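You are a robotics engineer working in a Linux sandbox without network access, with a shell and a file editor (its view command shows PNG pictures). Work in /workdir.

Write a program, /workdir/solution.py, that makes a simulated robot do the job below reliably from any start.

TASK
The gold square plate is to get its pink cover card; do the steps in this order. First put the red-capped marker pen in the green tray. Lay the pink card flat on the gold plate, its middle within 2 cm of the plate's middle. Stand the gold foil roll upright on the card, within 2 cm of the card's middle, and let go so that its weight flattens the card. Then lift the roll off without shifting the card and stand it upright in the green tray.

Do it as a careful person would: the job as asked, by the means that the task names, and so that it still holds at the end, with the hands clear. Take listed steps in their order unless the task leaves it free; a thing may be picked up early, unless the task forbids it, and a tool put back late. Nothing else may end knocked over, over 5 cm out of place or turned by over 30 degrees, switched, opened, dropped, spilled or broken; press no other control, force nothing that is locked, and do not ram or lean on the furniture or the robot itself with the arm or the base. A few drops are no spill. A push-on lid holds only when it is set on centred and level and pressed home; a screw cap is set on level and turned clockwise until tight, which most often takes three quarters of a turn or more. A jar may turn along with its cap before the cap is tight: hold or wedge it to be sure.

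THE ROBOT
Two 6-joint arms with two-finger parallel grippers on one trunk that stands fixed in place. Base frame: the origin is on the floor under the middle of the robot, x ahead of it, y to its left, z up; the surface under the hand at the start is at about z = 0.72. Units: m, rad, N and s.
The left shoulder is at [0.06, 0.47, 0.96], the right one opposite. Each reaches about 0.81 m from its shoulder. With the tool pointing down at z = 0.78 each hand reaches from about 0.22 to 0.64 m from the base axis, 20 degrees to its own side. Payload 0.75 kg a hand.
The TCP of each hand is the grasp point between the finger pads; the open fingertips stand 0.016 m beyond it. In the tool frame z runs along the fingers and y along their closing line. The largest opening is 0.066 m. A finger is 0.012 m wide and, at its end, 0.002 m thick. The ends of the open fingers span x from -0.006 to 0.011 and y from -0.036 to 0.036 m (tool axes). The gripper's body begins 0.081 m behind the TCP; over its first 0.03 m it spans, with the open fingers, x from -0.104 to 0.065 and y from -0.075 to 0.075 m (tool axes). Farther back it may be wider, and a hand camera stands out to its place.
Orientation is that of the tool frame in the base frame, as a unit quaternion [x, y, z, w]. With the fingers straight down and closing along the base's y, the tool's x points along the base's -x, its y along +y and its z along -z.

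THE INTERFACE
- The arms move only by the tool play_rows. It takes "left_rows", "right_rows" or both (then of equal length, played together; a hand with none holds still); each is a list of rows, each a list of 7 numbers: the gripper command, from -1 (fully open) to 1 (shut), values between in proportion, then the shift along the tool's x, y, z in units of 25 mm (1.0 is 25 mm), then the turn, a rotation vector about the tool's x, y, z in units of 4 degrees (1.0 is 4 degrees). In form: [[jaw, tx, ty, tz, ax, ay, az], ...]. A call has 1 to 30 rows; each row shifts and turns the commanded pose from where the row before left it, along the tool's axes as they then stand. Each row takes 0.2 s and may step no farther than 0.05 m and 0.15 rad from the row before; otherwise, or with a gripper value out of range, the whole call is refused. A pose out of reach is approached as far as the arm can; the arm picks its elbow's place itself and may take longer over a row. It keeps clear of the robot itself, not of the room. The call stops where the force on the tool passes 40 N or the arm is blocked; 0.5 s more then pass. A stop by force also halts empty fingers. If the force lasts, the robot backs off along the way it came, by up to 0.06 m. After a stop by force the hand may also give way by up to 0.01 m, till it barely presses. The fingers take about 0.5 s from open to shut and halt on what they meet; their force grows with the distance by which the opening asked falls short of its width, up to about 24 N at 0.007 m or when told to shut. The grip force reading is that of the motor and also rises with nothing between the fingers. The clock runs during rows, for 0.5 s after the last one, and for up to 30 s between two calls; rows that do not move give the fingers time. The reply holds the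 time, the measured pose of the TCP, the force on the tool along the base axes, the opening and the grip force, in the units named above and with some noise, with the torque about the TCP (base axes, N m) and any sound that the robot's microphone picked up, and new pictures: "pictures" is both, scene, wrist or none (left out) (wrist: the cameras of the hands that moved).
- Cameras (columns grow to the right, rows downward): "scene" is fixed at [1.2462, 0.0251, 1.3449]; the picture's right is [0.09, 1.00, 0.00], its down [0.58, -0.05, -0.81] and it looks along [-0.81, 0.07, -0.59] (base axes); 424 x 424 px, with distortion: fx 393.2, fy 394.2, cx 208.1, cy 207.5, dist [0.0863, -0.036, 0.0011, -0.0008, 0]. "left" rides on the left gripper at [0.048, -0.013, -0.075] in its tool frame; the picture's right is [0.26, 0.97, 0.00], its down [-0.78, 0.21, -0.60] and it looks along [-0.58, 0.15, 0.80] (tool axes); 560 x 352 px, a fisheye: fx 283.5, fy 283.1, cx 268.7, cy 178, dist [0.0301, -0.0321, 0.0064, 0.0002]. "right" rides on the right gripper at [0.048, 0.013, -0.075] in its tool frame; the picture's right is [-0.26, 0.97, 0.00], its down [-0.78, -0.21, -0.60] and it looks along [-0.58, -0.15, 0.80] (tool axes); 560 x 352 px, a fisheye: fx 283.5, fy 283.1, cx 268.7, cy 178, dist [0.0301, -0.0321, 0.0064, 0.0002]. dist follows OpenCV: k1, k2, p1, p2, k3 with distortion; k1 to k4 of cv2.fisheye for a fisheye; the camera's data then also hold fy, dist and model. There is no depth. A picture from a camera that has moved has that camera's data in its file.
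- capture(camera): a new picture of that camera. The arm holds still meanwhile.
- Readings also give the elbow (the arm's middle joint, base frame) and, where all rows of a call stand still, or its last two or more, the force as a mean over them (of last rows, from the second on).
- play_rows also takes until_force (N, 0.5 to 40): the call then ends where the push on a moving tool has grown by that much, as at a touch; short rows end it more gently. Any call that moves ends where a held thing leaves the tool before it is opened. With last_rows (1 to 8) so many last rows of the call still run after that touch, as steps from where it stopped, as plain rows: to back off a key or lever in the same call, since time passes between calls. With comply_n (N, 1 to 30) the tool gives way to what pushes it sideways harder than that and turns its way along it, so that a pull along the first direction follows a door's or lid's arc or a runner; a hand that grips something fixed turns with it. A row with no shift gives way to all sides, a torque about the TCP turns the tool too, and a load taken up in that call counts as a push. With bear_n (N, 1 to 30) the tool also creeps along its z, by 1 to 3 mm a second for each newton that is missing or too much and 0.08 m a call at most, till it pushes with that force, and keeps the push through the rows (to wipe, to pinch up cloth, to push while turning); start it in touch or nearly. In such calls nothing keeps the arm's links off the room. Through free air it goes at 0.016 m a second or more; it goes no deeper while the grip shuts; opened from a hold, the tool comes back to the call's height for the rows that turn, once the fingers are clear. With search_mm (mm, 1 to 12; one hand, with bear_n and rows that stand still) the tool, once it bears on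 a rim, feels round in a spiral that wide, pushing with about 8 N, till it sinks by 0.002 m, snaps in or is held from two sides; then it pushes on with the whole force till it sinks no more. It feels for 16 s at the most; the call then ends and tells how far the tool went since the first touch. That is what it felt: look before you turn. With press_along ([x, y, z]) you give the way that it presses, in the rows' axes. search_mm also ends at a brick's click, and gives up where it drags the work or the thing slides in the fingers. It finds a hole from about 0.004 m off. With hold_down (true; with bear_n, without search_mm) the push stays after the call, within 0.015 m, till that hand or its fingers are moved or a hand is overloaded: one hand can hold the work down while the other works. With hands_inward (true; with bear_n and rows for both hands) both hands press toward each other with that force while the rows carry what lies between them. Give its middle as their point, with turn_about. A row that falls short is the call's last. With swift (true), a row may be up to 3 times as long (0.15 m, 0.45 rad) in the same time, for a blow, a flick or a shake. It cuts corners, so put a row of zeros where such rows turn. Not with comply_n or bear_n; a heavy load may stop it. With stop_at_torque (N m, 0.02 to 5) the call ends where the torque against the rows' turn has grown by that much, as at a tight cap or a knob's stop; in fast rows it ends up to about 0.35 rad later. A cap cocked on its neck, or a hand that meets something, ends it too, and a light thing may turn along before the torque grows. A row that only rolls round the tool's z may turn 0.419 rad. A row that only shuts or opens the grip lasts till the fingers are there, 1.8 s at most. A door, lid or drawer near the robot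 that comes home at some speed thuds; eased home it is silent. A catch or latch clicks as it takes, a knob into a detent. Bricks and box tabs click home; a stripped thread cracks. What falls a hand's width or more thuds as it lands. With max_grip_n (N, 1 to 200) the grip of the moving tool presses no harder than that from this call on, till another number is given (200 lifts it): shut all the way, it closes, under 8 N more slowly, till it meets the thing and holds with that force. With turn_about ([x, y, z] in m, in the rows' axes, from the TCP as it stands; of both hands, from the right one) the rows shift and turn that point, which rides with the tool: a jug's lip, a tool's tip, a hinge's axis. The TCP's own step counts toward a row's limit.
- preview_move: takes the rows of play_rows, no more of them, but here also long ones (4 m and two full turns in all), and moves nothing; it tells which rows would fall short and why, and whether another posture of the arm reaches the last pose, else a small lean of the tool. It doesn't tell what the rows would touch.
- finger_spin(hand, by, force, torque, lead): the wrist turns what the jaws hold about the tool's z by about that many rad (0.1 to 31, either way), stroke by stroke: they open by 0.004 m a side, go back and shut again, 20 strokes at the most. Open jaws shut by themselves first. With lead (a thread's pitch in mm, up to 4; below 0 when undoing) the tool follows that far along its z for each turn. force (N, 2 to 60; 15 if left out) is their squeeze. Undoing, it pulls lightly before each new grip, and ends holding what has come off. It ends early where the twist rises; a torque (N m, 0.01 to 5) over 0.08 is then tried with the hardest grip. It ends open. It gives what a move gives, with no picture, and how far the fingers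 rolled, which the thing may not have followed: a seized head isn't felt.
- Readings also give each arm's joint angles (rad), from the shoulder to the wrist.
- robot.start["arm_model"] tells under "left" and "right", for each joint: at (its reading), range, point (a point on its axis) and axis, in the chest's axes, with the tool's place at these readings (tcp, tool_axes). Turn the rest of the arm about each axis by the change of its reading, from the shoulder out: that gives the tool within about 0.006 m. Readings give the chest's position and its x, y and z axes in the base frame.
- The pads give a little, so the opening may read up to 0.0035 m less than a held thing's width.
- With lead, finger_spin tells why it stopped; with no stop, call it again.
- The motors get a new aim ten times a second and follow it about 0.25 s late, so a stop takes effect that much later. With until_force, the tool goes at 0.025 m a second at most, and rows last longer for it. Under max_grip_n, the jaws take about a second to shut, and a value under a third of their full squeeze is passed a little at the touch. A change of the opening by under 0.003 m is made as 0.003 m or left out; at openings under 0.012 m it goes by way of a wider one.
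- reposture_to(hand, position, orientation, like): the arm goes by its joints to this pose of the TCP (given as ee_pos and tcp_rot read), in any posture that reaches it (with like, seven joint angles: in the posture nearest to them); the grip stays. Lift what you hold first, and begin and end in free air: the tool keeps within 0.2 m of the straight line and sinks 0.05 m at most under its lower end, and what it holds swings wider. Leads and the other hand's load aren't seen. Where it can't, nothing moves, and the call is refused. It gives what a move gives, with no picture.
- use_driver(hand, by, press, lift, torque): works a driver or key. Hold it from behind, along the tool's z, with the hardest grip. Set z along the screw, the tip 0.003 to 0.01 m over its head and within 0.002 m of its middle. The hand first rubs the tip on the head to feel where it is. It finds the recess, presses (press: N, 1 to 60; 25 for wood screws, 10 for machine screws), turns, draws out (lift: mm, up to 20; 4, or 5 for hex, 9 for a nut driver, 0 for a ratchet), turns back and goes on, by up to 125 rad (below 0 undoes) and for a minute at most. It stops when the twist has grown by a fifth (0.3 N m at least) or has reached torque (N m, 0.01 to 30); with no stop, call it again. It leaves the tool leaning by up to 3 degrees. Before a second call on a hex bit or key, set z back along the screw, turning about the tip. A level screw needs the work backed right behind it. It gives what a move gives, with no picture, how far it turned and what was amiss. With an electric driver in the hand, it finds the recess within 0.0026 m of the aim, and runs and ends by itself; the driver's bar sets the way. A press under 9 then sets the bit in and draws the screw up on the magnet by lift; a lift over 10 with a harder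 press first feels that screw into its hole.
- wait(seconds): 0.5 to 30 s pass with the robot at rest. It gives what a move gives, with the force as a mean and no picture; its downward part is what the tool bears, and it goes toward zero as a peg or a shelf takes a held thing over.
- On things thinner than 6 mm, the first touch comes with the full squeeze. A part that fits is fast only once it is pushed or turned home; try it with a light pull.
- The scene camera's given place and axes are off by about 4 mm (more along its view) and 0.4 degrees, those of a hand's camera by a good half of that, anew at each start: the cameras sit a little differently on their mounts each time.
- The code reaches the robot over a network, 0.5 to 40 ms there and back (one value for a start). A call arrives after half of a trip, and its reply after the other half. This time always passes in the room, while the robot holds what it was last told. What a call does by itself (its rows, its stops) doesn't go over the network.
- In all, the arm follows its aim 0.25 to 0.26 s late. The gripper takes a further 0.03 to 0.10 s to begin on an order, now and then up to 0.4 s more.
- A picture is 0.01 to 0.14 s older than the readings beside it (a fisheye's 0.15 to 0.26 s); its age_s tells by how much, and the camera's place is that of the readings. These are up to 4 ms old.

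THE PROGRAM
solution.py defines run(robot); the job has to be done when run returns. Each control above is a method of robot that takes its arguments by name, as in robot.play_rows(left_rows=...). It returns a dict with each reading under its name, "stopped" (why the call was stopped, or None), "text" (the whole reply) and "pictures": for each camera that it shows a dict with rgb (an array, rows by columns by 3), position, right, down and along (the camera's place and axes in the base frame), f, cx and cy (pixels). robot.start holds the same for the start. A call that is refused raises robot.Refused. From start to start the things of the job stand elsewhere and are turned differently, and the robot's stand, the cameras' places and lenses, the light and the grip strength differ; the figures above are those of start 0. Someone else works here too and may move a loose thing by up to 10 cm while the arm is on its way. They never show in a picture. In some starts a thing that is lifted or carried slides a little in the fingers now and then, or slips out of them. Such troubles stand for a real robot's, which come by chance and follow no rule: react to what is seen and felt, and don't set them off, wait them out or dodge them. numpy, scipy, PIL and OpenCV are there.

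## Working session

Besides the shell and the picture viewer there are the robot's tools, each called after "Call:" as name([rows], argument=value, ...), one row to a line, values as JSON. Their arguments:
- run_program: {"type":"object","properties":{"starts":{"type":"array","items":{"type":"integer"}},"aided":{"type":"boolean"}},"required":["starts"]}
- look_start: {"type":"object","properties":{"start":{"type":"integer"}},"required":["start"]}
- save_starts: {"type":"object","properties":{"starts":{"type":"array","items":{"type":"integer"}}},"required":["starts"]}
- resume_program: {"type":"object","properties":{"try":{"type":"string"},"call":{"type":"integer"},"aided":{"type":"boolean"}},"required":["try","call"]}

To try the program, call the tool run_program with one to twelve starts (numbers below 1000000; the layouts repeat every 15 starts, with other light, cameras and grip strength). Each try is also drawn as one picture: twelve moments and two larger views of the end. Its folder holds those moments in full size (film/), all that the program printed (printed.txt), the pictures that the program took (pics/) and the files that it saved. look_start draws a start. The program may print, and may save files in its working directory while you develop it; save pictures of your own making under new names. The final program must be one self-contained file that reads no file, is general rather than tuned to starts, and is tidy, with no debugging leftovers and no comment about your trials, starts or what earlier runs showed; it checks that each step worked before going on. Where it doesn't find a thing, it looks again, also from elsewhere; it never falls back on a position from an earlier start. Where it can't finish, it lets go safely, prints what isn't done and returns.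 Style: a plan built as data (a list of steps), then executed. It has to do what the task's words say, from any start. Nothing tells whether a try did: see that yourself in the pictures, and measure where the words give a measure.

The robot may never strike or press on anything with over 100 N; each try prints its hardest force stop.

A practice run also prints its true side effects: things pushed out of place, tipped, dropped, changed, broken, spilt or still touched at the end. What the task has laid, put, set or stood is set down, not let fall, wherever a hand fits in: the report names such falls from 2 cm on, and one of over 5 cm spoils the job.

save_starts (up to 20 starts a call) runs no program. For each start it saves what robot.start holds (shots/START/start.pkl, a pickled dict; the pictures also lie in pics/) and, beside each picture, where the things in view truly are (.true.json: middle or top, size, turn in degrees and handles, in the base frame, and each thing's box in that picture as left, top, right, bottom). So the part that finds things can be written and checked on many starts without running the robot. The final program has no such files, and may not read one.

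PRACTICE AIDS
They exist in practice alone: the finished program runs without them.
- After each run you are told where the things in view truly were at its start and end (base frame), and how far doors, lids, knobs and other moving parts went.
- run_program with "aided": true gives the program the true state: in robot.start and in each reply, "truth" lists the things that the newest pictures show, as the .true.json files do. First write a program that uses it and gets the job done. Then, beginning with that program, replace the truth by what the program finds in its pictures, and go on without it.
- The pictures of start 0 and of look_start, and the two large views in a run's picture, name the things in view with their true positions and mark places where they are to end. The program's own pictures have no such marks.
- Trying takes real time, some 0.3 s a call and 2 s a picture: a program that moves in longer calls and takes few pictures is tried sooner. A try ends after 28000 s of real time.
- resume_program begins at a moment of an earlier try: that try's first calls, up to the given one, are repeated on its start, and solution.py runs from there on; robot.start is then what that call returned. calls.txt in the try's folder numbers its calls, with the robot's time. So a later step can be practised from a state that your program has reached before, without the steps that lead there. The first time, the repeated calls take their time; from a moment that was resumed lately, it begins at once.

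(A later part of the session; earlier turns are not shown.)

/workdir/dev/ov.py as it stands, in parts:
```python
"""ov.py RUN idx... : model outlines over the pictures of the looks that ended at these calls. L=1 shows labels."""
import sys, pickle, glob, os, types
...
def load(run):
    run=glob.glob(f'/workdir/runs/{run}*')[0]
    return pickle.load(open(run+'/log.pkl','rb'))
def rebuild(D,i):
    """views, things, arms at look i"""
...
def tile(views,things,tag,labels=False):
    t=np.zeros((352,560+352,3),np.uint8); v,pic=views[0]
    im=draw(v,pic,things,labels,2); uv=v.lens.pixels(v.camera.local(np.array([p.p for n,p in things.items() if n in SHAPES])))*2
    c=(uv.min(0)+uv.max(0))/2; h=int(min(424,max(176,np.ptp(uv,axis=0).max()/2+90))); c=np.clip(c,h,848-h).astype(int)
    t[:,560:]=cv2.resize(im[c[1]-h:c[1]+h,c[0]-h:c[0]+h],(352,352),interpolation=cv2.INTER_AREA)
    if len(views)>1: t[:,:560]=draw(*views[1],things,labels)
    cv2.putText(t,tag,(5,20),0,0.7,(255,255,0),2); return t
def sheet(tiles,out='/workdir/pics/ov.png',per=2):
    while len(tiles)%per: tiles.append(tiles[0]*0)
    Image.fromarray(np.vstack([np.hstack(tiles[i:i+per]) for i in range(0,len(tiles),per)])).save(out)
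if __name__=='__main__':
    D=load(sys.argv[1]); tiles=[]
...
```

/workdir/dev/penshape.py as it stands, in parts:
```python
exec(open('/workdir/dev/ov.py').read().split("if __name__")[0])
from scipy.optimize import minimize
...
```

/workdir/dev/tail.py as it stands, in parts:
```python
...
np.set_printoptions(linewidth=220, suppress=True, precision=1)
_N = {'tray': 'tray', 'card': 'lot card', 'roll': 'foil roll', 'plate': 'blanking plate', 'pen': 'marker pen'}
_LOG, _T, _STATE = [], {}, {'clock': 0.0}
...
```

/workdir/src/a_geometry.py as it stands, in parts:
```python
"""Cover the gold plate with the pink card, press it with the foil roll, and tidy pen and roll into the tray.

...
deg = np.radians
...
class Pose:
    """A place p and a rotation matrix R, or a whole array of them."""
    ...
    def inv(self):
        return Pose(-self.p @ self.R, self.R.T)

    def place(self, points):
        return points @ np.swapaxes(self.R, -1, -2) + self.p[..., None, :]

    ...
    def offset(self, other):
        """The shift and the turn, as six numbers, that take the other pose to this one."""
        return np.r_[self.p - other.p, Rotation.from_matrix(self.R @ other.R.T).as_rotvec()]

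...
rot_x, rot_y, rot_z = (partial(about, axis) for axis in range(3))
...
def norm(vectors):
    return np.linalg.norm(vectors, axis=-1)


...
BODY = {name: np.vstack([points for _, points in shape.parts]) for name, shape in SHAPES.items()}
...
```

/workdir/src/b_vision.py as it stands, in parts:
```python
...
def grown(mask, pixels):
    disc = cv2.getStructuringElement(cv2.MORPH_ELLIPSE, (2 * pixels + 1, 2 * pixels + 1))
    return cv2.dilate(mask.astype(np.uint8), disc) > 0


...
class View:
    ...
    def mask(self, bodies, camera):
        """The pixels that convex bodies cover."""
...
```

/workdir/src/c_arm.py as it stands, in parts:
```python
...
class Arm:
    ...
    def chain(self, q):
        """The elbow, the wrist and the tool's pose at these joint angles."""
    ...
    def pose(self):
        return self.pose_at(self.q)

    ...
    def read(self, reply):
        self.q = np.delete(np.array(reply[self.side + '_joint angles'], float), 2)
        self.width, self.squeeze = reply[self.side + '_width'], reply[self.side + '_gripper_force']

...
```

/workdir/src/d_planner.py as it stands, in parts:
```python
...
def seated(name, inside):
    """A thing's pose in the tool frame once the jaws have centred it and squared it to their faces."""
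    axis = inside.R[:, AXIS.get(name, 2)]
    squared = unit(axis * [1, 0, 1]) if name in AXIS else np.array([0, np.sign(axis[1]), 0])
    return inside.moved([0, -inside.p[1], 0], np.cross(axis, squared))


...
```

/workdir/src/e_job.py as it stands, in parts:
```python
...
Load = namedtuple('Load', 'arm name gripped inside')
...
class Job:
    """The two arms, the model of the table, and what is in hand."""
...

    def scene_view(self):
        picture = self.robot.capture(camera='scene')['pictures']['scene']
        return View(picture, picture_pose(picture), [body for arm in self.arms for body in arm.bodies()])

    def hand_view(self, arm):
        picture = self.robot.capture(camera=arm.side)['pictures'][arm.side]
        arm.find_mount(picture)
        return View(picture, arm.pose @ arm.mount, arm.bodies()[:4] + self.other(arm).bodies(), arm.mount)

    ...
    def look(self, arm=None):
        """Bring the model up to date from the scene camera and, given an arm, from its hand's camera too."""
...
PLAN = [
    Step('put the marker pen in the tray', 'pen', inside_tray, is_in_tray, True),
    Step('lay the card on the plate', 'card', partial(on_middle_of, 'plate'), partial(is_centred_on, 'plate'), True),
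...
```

View /workdir/pics/ov_a.png

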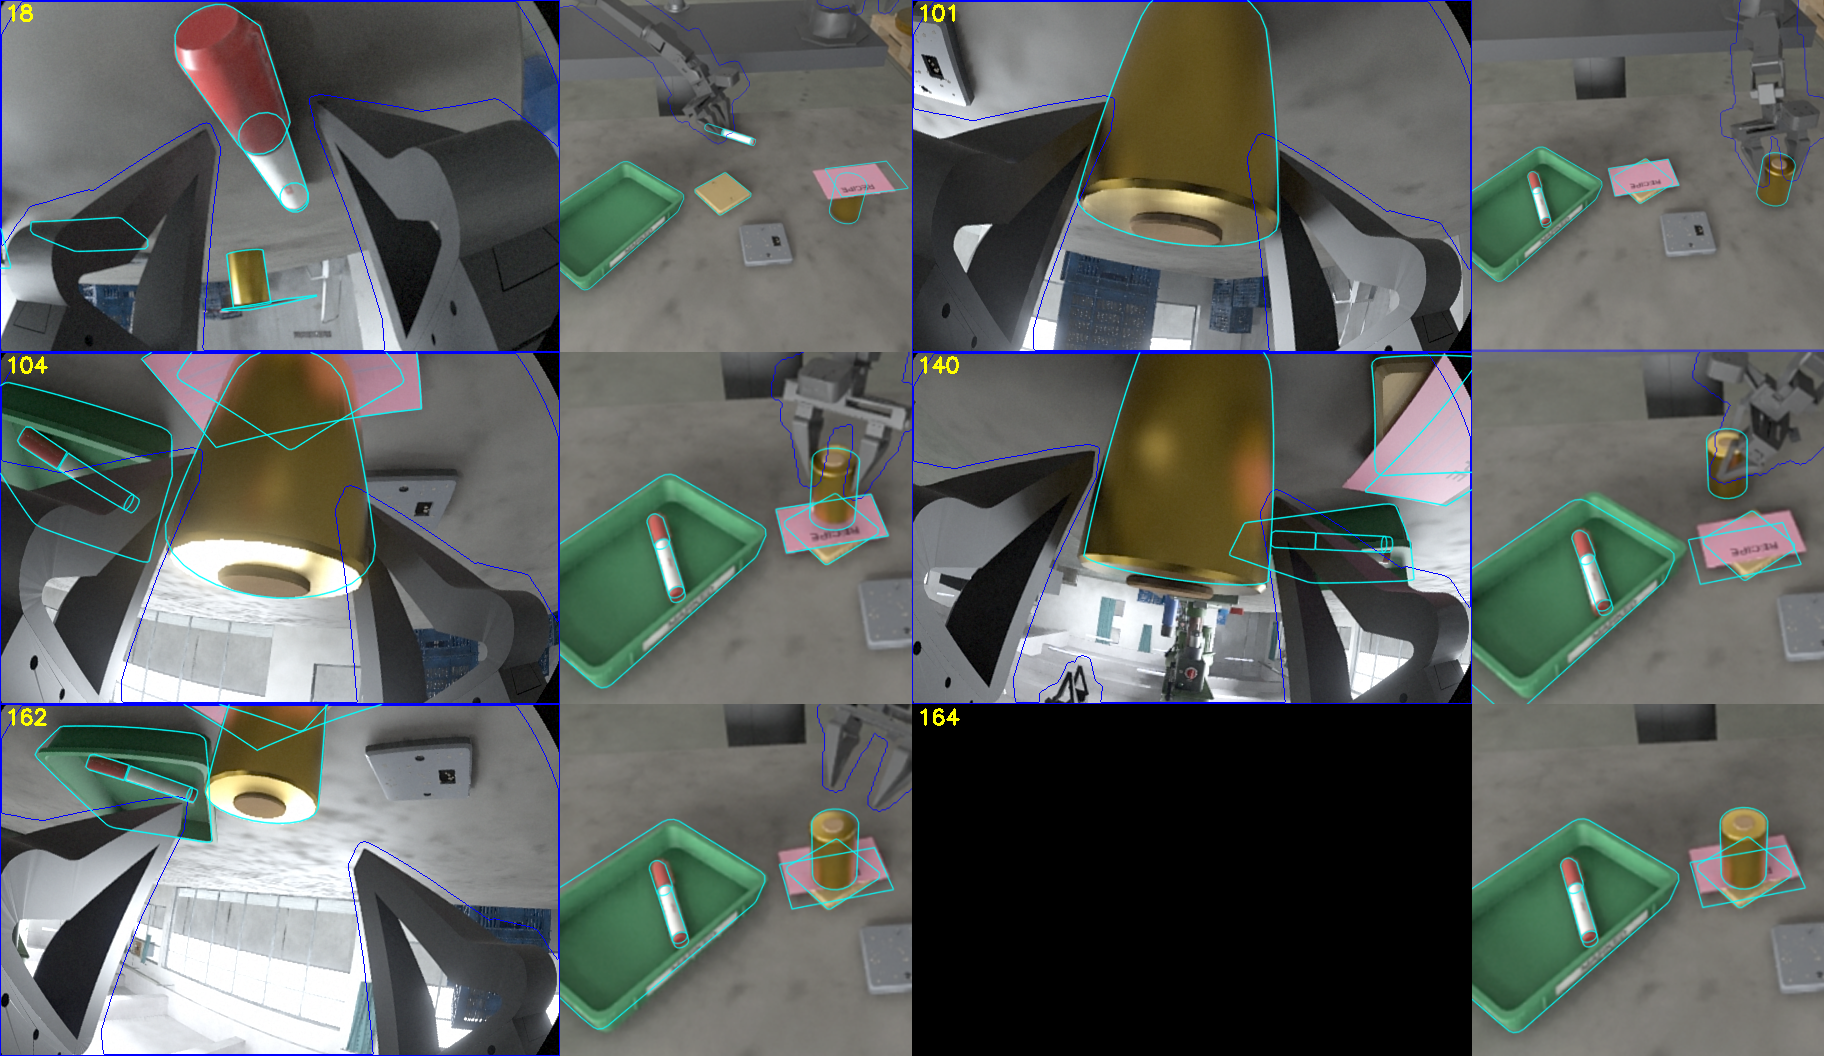

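View /workdir/pics/ov.png

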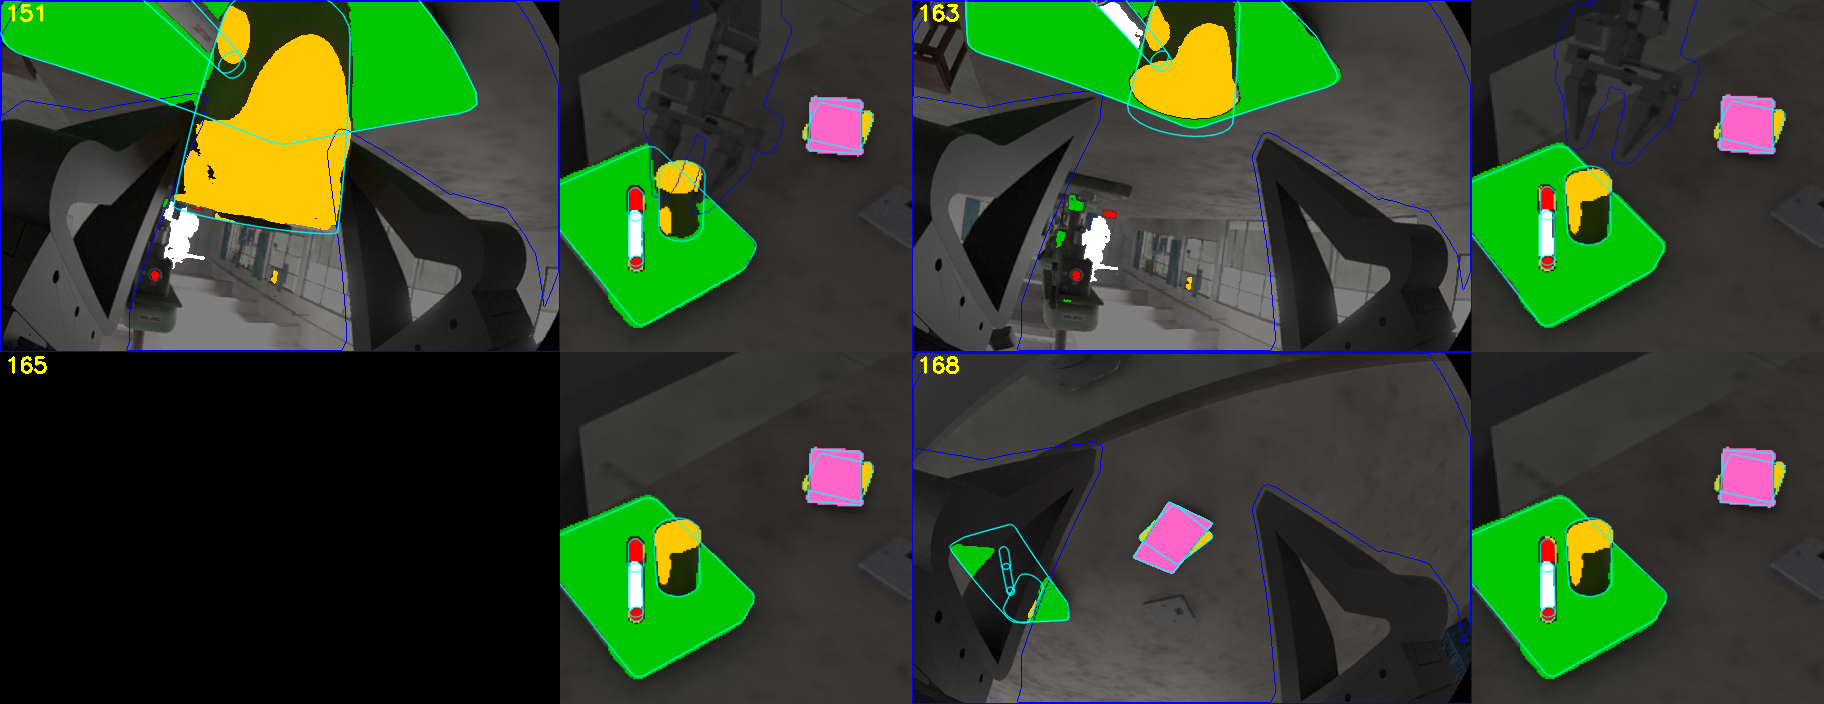

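```bash
cd /workdir && cat > /tmp/a.py <<'EOF'
exec(open('/workdir/dev/ov.py').read().split("if __name__")[0])
T=[]
for run,idx in (('008_start1',(112,124,148,165)),('008_start0',(104,140,162))):
    D=load(run)
    for i in idx:
        views,things,arms,arm=rebuild(D,i)
        for v,pic in views:
            h,s,val=cv2.split(cv2.cvtColor(v.rgb,cv2.COLOR_RGB2HSV)); m=v.mask([things['roll'].place(BODY['roll'])],v.camera); m&=~grown(~m,2)&~v.hidden
            bad=m&(v.labels!=GOLD); g=(v.labels==GREEN)&~grown(v.labels!=GREEN,2)&~grown(m,6)
            P=lambda a:np.percentile(a,[3,25,50,75,97]).round(2).tolist() if len(a)>3 else None
            hh=(h+90)%360-90
            print(run,i,'hand' if v.mount else 'scene',f'{bad.sum()/max(1,m.sum()):.2f}','bad h',P(hh[bad].round()),'s',P(s[bad].astype(float)),'c',P((s*val)[bad].astype(float)),'| tray h',P(h[g].round()),'s',P(s[g].astype(float)))
EOF
python3 /tmp/a.py
cat > dev/replay.py <<'EOF'
"""replay.py RUN [idx...] : run today's perception on a logged try; errors against the truth. Draws the given looks."""
exec(open('/workdir/dev/ov.py').read().split("if __name__")[0])
import time
N={'tray':'tray','card':'lot card','roll':'foil roll','plate':'blanking plate','pen':'marker pen'}
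def replay(run,show=(),verbose=True):
    D=load(run); L=D['log']; pics={}; views=[]
    rb=types.SimpleNamespace(start=D['start'],capture=lambda camera:dict(pictures={camera:pics[camera]}))
    job=Job(rb); A={a.side:a for a in job.arms}; T={t['name']:t for t in D['start'].get('truth') or []}; tiles=[]; shut={'left':False,'right':False}; rows=[]
    for name in ('scene_view','hand_view'):
        def spy(*a,f=getattr(job,name)):
            v=f(*a); views.append((v,pics[a[0].side if a else 'scene'])); return v
        setattr(job,name,spy)
    for i,l in enumerate(L,1):
        r=l['reply']; T.update({t['name']:t for t in r.get('truth') or []}); pics.update(r.get('pictures') or {})
        for side,a in A.items():
            if side+'_rows' in l['kw']:
                now=l['kw'][side+'_rows'][-1][0]>0.999
                if now and not shut[side]:
                    m=next((k['model'] for k in L[i:] if 'model' in k),{}); n=m.get('load') and m['load'][0]
                    if n:
                        inside=seated(n,a.pose.inv()@job.things[n]); job.load=Load(a,n,inside,inside); job.doubtful.add(n)
                if shut[side] and not now and job.load:
                    p=a.pose@job.load.inside; n=job.load.name; job.things[n]=Pose(p.p,rot_z(0 if n=='roll' else p.yaw)); job.load=None
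                shut[side]=now
            if side+'_width' in r and (side+'_rows' in l['kw'] or l['kw'].get('hand')==side): a.read(r)
        if 'model' not in l: continue
        if not l['model'].get('load'): job.load=None
        arm=A.get(l['kw']['camera']); views.clear(); t0=time.time(); note=''
        try: job.look(arm)
        except Trouble as e: note=' TROUBLE '+str(e)
        out=f'{i:3d} {time.time()-t0:.1f}s'; errs={n:(p.p-T[N[n]]['centre'])*1000 for n,p in job.things.items() if N[n] in T}
        if i<6 or not rows: base=dict(errs); mid=np.median(list(errs.values()),0)*[1,1,0] if errs else 0
        worst=0
        for n,e in errs.items():
            e=e-mid; out+=f" {n}{'!' if n in job.doubtful else ''}{e.round().astype(int).tolist()}".replace(', ',','); worst=max(worst,norm(e))
        if arm:
            e=arm.pose.offset(arm.chain(arm.q)[2]); out+=f' | {arm.side[0]} {e[:3]*1000} {np.degrees(e[3:])} loc {arm.error[8:11]*1000}'
        if job.load:
            e=job.load.inside.offset(job.load.gripped); n=job.load.name; out+=f" | slid {e[:3]*1000} {np.degrees(e[3:])} tilt {np.degrees(np.arccos(abs(job.things[n].R[2,2]))):.0f}/{T.get(N[n],{}).get('tilt')}"
        flag=worst>9 or note or job.doubtful-{job.load and job.load.name} or (job.load and (norm(e[:3])>0.005 or norm(e[3:])>deg(5)))
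        rows.append(out)
        if verbose or flag: print(out+note)
        if i in show: tiles.append(tile([(setattr(v,'camera',arm.pose@v.mount) if v.mount else None,(v,p))[1] for v,p in views],job.things,str(i),bool(os.environ.get('L'))))
    if tiles: sheet(tiles,per=2 if len(tiles)>1 else 1)
if __name__=='__main__':
    if sys.argv[1]=='-q':
        for run in sys.argv[2:]: print('==',run); replay(os.path.basename(run.rstrip('/')),verbose=False)
    else: replay(sys.argv[1],[int(a) for a in sys.argv[2:]],not sys.argv[2:])
EOF
python3 dev/replay.py -q 008_start0 | cut -c1-220
```

```text
008_start1 112 scene 0.04 bad h [8.9, 13.5, 15.0, 16.0, 16.7] s [0.39, 0.42, 0.51, 0.57, 0.6] c [0.42, 0.43, 0.44, 0.75, 0.83] | tray h [129.0, 143.0, 144.0, 144.0, 145.0] s [0.5, 0.54, 0.55, 0.57, 0.61]
008_start1 112 hand 0.03 bad h [4.0, 13.0, 16.0, 32.0, 39.0] s [0.45, 0.6, 0.64, 0.75, 0.98] c [0.08, 0.16, 0.93, 1.22, 1.35] | tray h [108.0, 136.0, 138.0, 139.0, 140.0] s [0.33, 0.58, 0.6, 0.61, 0.63]
008_start1 124 scene 0.00 bad h None s None c None | tray h [129.0, 143.0, 144.0, 144.0, 145.0] s [0.5, 0.54, 0.55, 0.57, 0.61]
008_start1 124 hand 0.05 bad h [2.0, 10.0, 14.0, 16.0, 81.75] s [0.06, 0.53, 0.58, 0.63, 0.67] c [0.18, 0.91, 1.04, 1.13, 1.23] | tray h [132.0, 138.0, 140.0, 143.0, 144.0] s [0.43, 0.49, 0.59, 0.63, 0.7]
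008_start1 148 scene 0.62 bad h [66.0, 82.0, 88.0, 91.0, 104.0] s [0.67, 0.85, 0.89, 0.9, 0.93] c [0.4, 0.59, 0.61, 0.62, 0.63] | tray h [128.0, 131.0, 143.0, 144.0, 145.0] s [0.48, 0.54, 0.56, 0.58, 0.63]
008_start1 148 hand 0.31 bad h [67.0, 80.0, 88.0, 93.0, 99.0] s [0.71, 0.83, 0.86, 0.88, 0.91] c [0.43, 0.49, 0.52, 0.55, 0.6] | tray h [136.0, 139.0, 140.0, 141.0, 144.0] s [0.31, 0.51, 0.53, 0.57, 0.64]
008_start1 165 scene 0.46 bad h [68.0, 85.0, 89.5, 91.0, 97.0] s [0.7, 0.87, 0.9, 0.91, 0.93] c [0.46, 0.56, 0.6, 0.62, 0.65] | tray h [128.0, 142.0, 143.0, 144.0, 145.0] s [0.48, 0.54, 0.55, 0.57, 0.63]
008_start0 104 scene 0.11 bad h [-27.0, -19.0, -6.0, 10.0, 16.66] s [0.31, 0.33, 0.37, 0.43, 0.6] c [0.38, 0.46, 0.6, 0.7, 0.93] | tray h [140.0, 142.0, 143.0, 144.0, 145.0] s [0.5, 0.54, 0.56, 0.58, 0.66]
008_start0 104 hand 0.11 bad h [15.0, 237.0, 240.0, 241.0, 245.0] s [0.01, 0.03, 0.03, 0.03, 0.58] c [0.03, 0.11, 0.11, 0.11, 0.79] | tray h [119.0, 131.0, 138.0, 144.0, 148.0] s [0.34, 0.43, 0.51, 0.62, 0.72]
008_start0 140 scene 0.00 bad h None s None c None | tray h [140.0, 142.0, 143.0, 144.0, 145.0] s [0.5, 0.54, 0.56, 0.58, 0.66]
008_start0 140 hand 0.01 bad h [13.0, 16.0, 39.0, 42.0, 91.28] s [0.08, 0.32, 0.59, 0.76, 0.87] c [0.11, 0.16, 0.19, 0.82, 1.2] | tray h [132.0, 135.0, 137.0, 139.0, 145.0] s [0.34, 0.54, 0.59, 0.63, 0.7]
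008_start0 162 scene 0.03 bad h [0.0, 2.0, 7.5, 13.0, 17.68] s [0.38, 0.39, 0.4, 0.51, 0.53] c [0.4, 0.52, 0.58, 0.7, 0.75] | tray h [140.0, 142.0, 143.0, 144.0, 145.0] s [0.5, 0.54, 0.56, 0.58, 0.66]
008_start0 162 hand 0.08 bad h [-87.0, -82.0, -76.0, 16.0, 53.0] s [0.01, 0.01, 0.02, 0.02, 0.62] c [0.03, 0.04, 0.04, 0.06, 0.79] | tray h [127.0, 136.0, 140.0, 144.0, 147.0] s [0.32, 0.39, 0.47, 0.6, 0.7]
== 008_start0
 18 0.2s tray[1,1,1] card[-6,25,0] roll[2,-4,0] plate[0,0,1] pen[5,-2,0] | r [12.5 -2.9 -7.1] [-2.2  0.2  1. ] loc [ 1.2 -0.4 -0.6]
 28 0.2s tray[1,1,1] card[-2,0,0] roll[-2,0,1] plate[0,1,1] pen![1,0,-1] | r [ 8.3  1.1 -2.7] [-2.1  0.3  1. ] loc [-0.6  1.3  1.4] | slid [1.  0.5 1.9] [-2.2 -3.5 -3.9] tilt 1/4
 70 0.2s tray[-8,-7,1] card![-1,1,-1] roll[0,-1,1] plate[-2,4,1] pen[2,-1,0] | l [10.  16.1  5.5] [-2.4  1.7  3.1] loc [ 0.5  1.2 -0.4] | slid [ 0.6 -0.6  2.1] [ 0.3  0.3 -0.7] tilt 26/26
104 0.2s tray[0,1,1] card[-1,1,0] roll![1,1,-6] plate[1,1,1] pen[1,-1,0] | l [ 6.5  8.9 -0.2] [-3.   1.3  3.3] loc [ 0.4  0.6 -2.4] | slid [-0.3  0.7  1.9] [ -1.3 -11.6   0.4] tilt 10/2
140 0.3s tray[15,-14,1] card[24,-10,0] roll[-3,2,1] plate[3,-2,1] pen[1,2,0] | l [ 5.8 10.8  9.5] [-2.6  0.9  4.1] loc [-2.7  2.9  2.7]
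144 0.2s tray[1,0,1] card[15,3,0] roll![-5,3,-5] plate[-1,1,1] pen[1,0,0] | l [ 5.3 10.7  6.4] [-2.   1.4  4.2] loc [-2.9  2.9 -0.1] | slid [ 0.8  0.6 -0.3] [-0.1 -1.8 -0.1] tilt 1/2
147 0.2s tray[0,2,1] card[15,3,0] roll![2,2,-1] plate[-1,1,1] pen[1,-1,0] | l [ 7.  11.4  5.8] [-2.6  1.2  3.6] loc [0.6 0.6 0.9] | slid [-1.4  0.9 -0.3] [ 1.   4.2 -1.2] tilt 7/2
162 0.4s tray[-4,-3,1] card[21,2,0] roll[0,4,0] plate[-1,1,1] pen[2,-1,0] | l [ 6.9 14.9  7.1] [-2.4  1.1  4.1] loc [-0.3  1.5  2.3]
164 0.1s tray[0,1,1] card[21,2,0] roll[1,1,0] plate[-1,1,1] pen[1,0,0]
165 0.1s tray[0,1,1] card[21,2,0] roll[2,1,0] plate[-1,1,1] pen[1,0,0]
166 0.1s tray[1,1,1] card[21,2,0] roll[1,1,0] plate[-1,1,1] pen[1,0,0]
167 0.1s tray[1,1,1] card[21,2,0] roll[2,1,0] plate[-1,1,1] pen[1,0,0]
```

```bash
cd /workdir && wc -l src/*.py dev/*.py && cat src/a_geometry.py
```

```text
   240 src/a_geometry.py
   349 src/b_vision.py
   228 src/c_arm.py
   255 src/d_planner.py
   268 src/e_job.py
   109 dev/arm1.py
     6 dev/build.py
    60 dev/bundle.py
    37 dev/col.py
    23 dev/fing.py
    36 dev/fing2.py
    81 dev/kin0.py
    18 dev/labels.py
    16 dev/mont.py
    52 dev/ov.py
    23 dev/ov0.py
    41 dev/penshape.py
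    48 dev/replay.py
    42 dev/shapes.py
    34 dev/t_hand.py
    22 dev/t_mount.py
    33 dev/t_plan.py
    19 dev/t_scene.py
    88 dev/tail.py
    11 dev/tools_show.py
  2139 total
"""Cover the gold plate with the pink card, press it with the foil roll, and tidy pen and roll into the tray.

The scene camera keeps a model of where the things are. Before each grip and each release the hand's
own camera finds where the fingers truly are in that model. The job itself is PLAN, at the end.
"""
import itertools
from collections import namedtuple
from functools import partial

import cv2
import numpy as np
from scipy.spatial import ConvexHull, KDTree
from scipy.spatial.transform import Rotation

# ---------------------------------------------------------------- geometry

TABLE = 0.72
UP = np.array([0.0, 0.0, 1.0])
deg = np.radians


class Trouble(Exception):
    """A step did not go as it should; the robot looks again and tries anew."""


class Pose:
    """A place p and a rotation matrix R, or a whole array of them."""

    def __init__(self, p=(0, 0, 0), R=np.eye(3)):
        self.p, self.R = np.array(p, float), np.array(R, float)

    def __matmul__(self, other):
        return Pose(self.p + (self.R @ other.p[..., None])[..., 0], self.R @ other.R)

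    def __getitem__(self, index):
        return Pose(self.p[index], self.R[index])

    def inv(self):
        return Pose(-self.p @ self.R, self.R.T)

    def place(self, points):
        return points @ np.swapaxes(self.R, -1, -2) + self.p[..., None, :]

    def local(self, points):
        return (points - self.p) @ self.R

    def moved(self, shift, turn=None):
        """Shifted, and turned about its own origin, both along the outer axes."""
        return Pose(self.p + shift, self.R if turn is None else rotation(turn) @ self.R)

    def offset(self, other):
        """The shift and the turn, as six numbers, that take the other pose to this one."""
        return np.r_[self.p - other.p, Rotation.from_matrix(self.R @ other.R.T).as_rotvec()]

    def near(self, other, shift, turn):
        offset = self.offset(other)
        return norm(offset[:3]) < shift and norm(offset[3:]) < turn

    @property
    def yaw(self):
        return bearing(self.R[..., 0])


def rotation(vector):
    return cv2.Rodrigues(np.array(vector, float))[0]


def about(axis, angle):
    i, j = (axis + 1) % 3, (axis + 2) % 3
    R = np.zeros(np.shape(angle) + (3, 3))
    R[..., axis, axis] = 1
    R[..., i, i] = R[..., j, j] = np.cos(angle)
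    R[..., j, i], R[..., i, j] = np.sin(angle), -np.sin(angle)
    return R


rot_x, rot_y, rot_z = (partial(about, axis) for axis in range(3))


def pointing(heading, dip, roll=0.0):
    """Tool axes: fingers toward the heading, dipped below level; at roll 0 they close level, camera below."""
    return rot_z(heading) @ rot_y(np.pi / 2 + dip) @ rot_z(roll)


def norm(vectors):
    return np.linalg.norm(vectors, axis=-1)


def unit(vectors):
    return vectors / np.maximum(norm(vectors), 1e-12)[..., None]


def bearing(vectors):
    return np.arctan2(vectors[..., 1], vectors[..., 0])


def apart(a, b):
    """Distance between points as seen from above."""
    return norm(a[..., :2] - b[..., :2])


def excess(value, start, scale):
    """A cost that is nil up to start and reaches 1 a scale farther on; a scale below 0 counts downward."""
    return np.maximum((value - start) / scale, 0) ** 2


def block(*axes):
    """All combinations of the given values, one to a row."""
    return np.array(list(itertools.product(*axes)), float).reshape(-1, len(axes))


def rounded(length, width, corner, z):
    """Points round a level rectangle with round corners."""
    angles = np.concatenate([np.linspace(k, k + 1, 4) * np.pi / 2 for k in range(4)])
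    signs = np.repeat([[1, 1], [-1, 1], [-1, -1], [1, -1]], 4, axis=0)
    xy = signs * [length / 2 - corner, width / 2 - corner] + corner * np.c_[np.cos(angles), np.sin(angles)]
    return np.c_[xy, np.full(len(xy), z)]


def turned(profile, sides=24):
    """Points on a body turned about z, from (z, radius) pairs."""
    angles = np.arange(sides) * 2 * np.pi / sides
    return np.vstack([np.c_[r * np.cos(angles), r * np.sin(angles), np.full(sides, z)] for z, r in profile])


# ---------------------------------------------------------------- the things

GREY = 0
COLOURS = PINK, GOLD, GREEN, RED, WHITE = range(1, 6)

# half: half of the size; parts: convex pieces with their colours; yaws: the turns that look different.
Shape = namedtuple('Shape', 'half parts yaws saturation')
SHAPES = {
    'tray': Shape(np.array([0.125, 0.090, 0.0175]),
                  [(GREEN, np.vstack([rounded(0.250, 0.180, 0.015, 0.0175), rounded(0.250, 0.180, 0.015, 0.0145),
                                      rounded(0.230, 0.160, 0.010, -0.0175)]))],
                  deg([0, 45, 90, 135]), (0.2, 1.0)),
    'card': Shape(np.array([0.0635, 0.038, 0.001]),
                  [(PINK, block((-0.0635, 0.0635), (-0.038, 0.038), (-0.0008, 0.0008)))],
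                  deg([0, 45, 90, 135]), (0.1, 1.0)),
    'roll': Shape(np.array([0.028, 0.028, 0.0415]),
                  [(GOLD, turned([(-0.0405, 0.028), (0.0405, 0.028)]))],
                  deg([0]), (0.56, 1.0)),
    'plate': Shape(np.array([0.043, 0.043, 0.0045]),
                   [(GOLD, np.vstack([rounded(0.086, 0.086, 0.004, -0.0045), rounded(0.086, 0.086, 0.004, 0.002),
                                      rounded(0.082, 0.082, 0.003, 0.0045)]))],
                   deg([0, 30, 60]), (0.1, 0.62)),
    'pen': Shape(np.array([0.0675, 0.009, 0.009]),
                 [(RED, np.vstack([turned([(0.0203, 0.009), (0.0633, 0.009), (0.0675, 0.007)], 16)[:, [2, 0, 1]],
                                   block((0.024, 0.061), [-0.0106], (-0.002, 0.002))])),
                  (RED, turned([(-0.0675, 0.008), (-0.060, 0.0086)], 16)[:, [2, 0, 1]]),
                  (WHITE, turned([(-0.060, 0.0086), (0.0183, 0.0086)], 16)[:, [2, 0, 1]])],
                 deg(range(0, 360, 45)), (0.0, 1.0)),
}
BODY = {name: np.vstack([points for _, points in shape.parts]) for name, shape in SHAPES.items()}
SURFACE = {'pen': turned([(along, 0.009) for along in np.linspace(-0.0675, 0.0675, 10)], 4)[:, [2, 0, 1]],
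           'card': block(np.linspace(-0.0635, 0.0635, 7), np.linspace(-0.038, 0.038, 5), [0]),
           'roll': turned([(along, 0.028) for along in np.linspace(-0.0415, 0.0415, 4)], 12)}
AXIS = {'pen': 0, 'roll': 2}
TRAY_FLOOR = TABLE + 0.004
TRAY_MOUTH = rounded(0.228, 0.158, 0.010, 0.0175)
TRAY_INSIDE = np.array([0.111, 0.076])


def upright(pose):
    return abs(pose.R[2, 2]) > np.cos(deg(10))


def span(name, pose):
    """The heights of a thing's lowest and highest points."""
    half, up = SHAPES[name].half, np.abs(pose.R[2])
    reach = half @ up
    if name in AXIS:
        reach = half[AXIS[name]] * up[AXIS[name]] + half[1] * norm(np.delete(up, AXIS[name]))
    return pose.p[2] - reach, pose.p[2] + reach


def gap(name, pose, points):
    """Distance of points from a thing; below zero inside it. The tray counts as its four walls."""
    local, half = np.abs(pose.local(points)), SHAPES[name].half
    beyond = local - half
    if name == 'roll':
        beyond[..., 0], beyond[..., 1] = norm(local[..., :2]) - half[0], -1
    if name == 'tray':
        inner = (TRAY_INSIDE - local[..., :2]).min(-1)
        beyond[..., 0] = np.where(inner > 0, inner, beyond[..., 0])
    return norm(np.maximum(beyond, 0)) + np.minimum(beyond.max(-1), 0)


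def in_tray(things, points):
    return (np.abs(things['tray'].local(points)[..., :2]) < TRAY_INSIDE + 0.004).all(-1)


def support(name, spot, things):
    """The height of what bears a thing whose middle is over that spot."""
    height = TABLE
    bearers = {'card': ('plate', 'roll'), 'roll': ('plate', 'card'), 'pen': ('plate', 'card')}.get(name, ())
    for other in bearers:
        if other in things and (other != 'card' or things[other].p[2] < TABLE + 0.03):
            if gap(other, things[other], np.r_[spot[:2], things[other].p[2]]) < 0:
                height = max(height, span(other, things[other])[1])
    if bearers and 'tray' in things and in_tray(things, spot):
        height = max(height, TRAY_FLOOR)
    return height


# ---------------------------------------------------------------- the hand's shape, in the tool frame

OPEN = 0.066
FINGER = np.array([[9.5, 0, 16], [0, 0, 16], [9.5, 2, 16], [0, 2, 16],
                   [21, 4.5, -36], [21, 23, -36], [-24, 6, -52], [-18, 24, -52]]) / 1000
KNUCKLE = np.vstack([block((0.028, -0.010), (0.005, 0.025), (-0.042, -0.056)),
                     block((0.016, -0.030), (0.005, 0.030), (-0.056, -0.081))])
HAND_BODY = [block((-0.028, 0.028), (-0.075, -0.04, 0.0, 0.04, 0.075), (-0.081, -0.111)),
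             block((0.030, 0.068), (-0.03, 0.0, 0.03), (-0.075, -0.115)),
             block((-0.060, -0.104), (-0.025, 0.025), (-0.081, -0.130)),
             block((-0.038, 0.038), (-0.038, 0.038), (-0.12, -0.16, -0.20, -0.23))]
# Straight edges of an open finger, by which a hand's camera finds how it sits on its mount.
FINGER_EDGES = np.array([[[-0.2, 32.7, 15.1], [-19.3, 37.9, -38.9]], [[8.6, 35.2, 16.7], [17.3, 52.0, -25.1]],
                         [[9.6, 32.8, 15.0], [0.8, 32.6, 14.8]], [[3.2, 35.0, -4.5], [9.8, 37.2, -34.0]]]) / 1000


def finger_parts(opening):
    return [(part + [0, opening / 2, 0]) * [1, side, 1] for side in (1, -1) for part in (FINGER, KNUCKLE)]


def filled(corners):
    """A convex part's corners with the points midway between them."""
    return np.unique((corners[:, None] + corners).reshape(-1, 3) / 2, axis=0)


def finger_points(opening):
    points = np.vstack([filled(FINGER), KNUCKLE]) + [0, opening / 2, 0]
    return np.vstack([points, points * [1, -1, 1]])


BODY_POINTS = np.vstack(HAND_BODY)
PAD = np.array([0.004, 0.0, 0.008])
```

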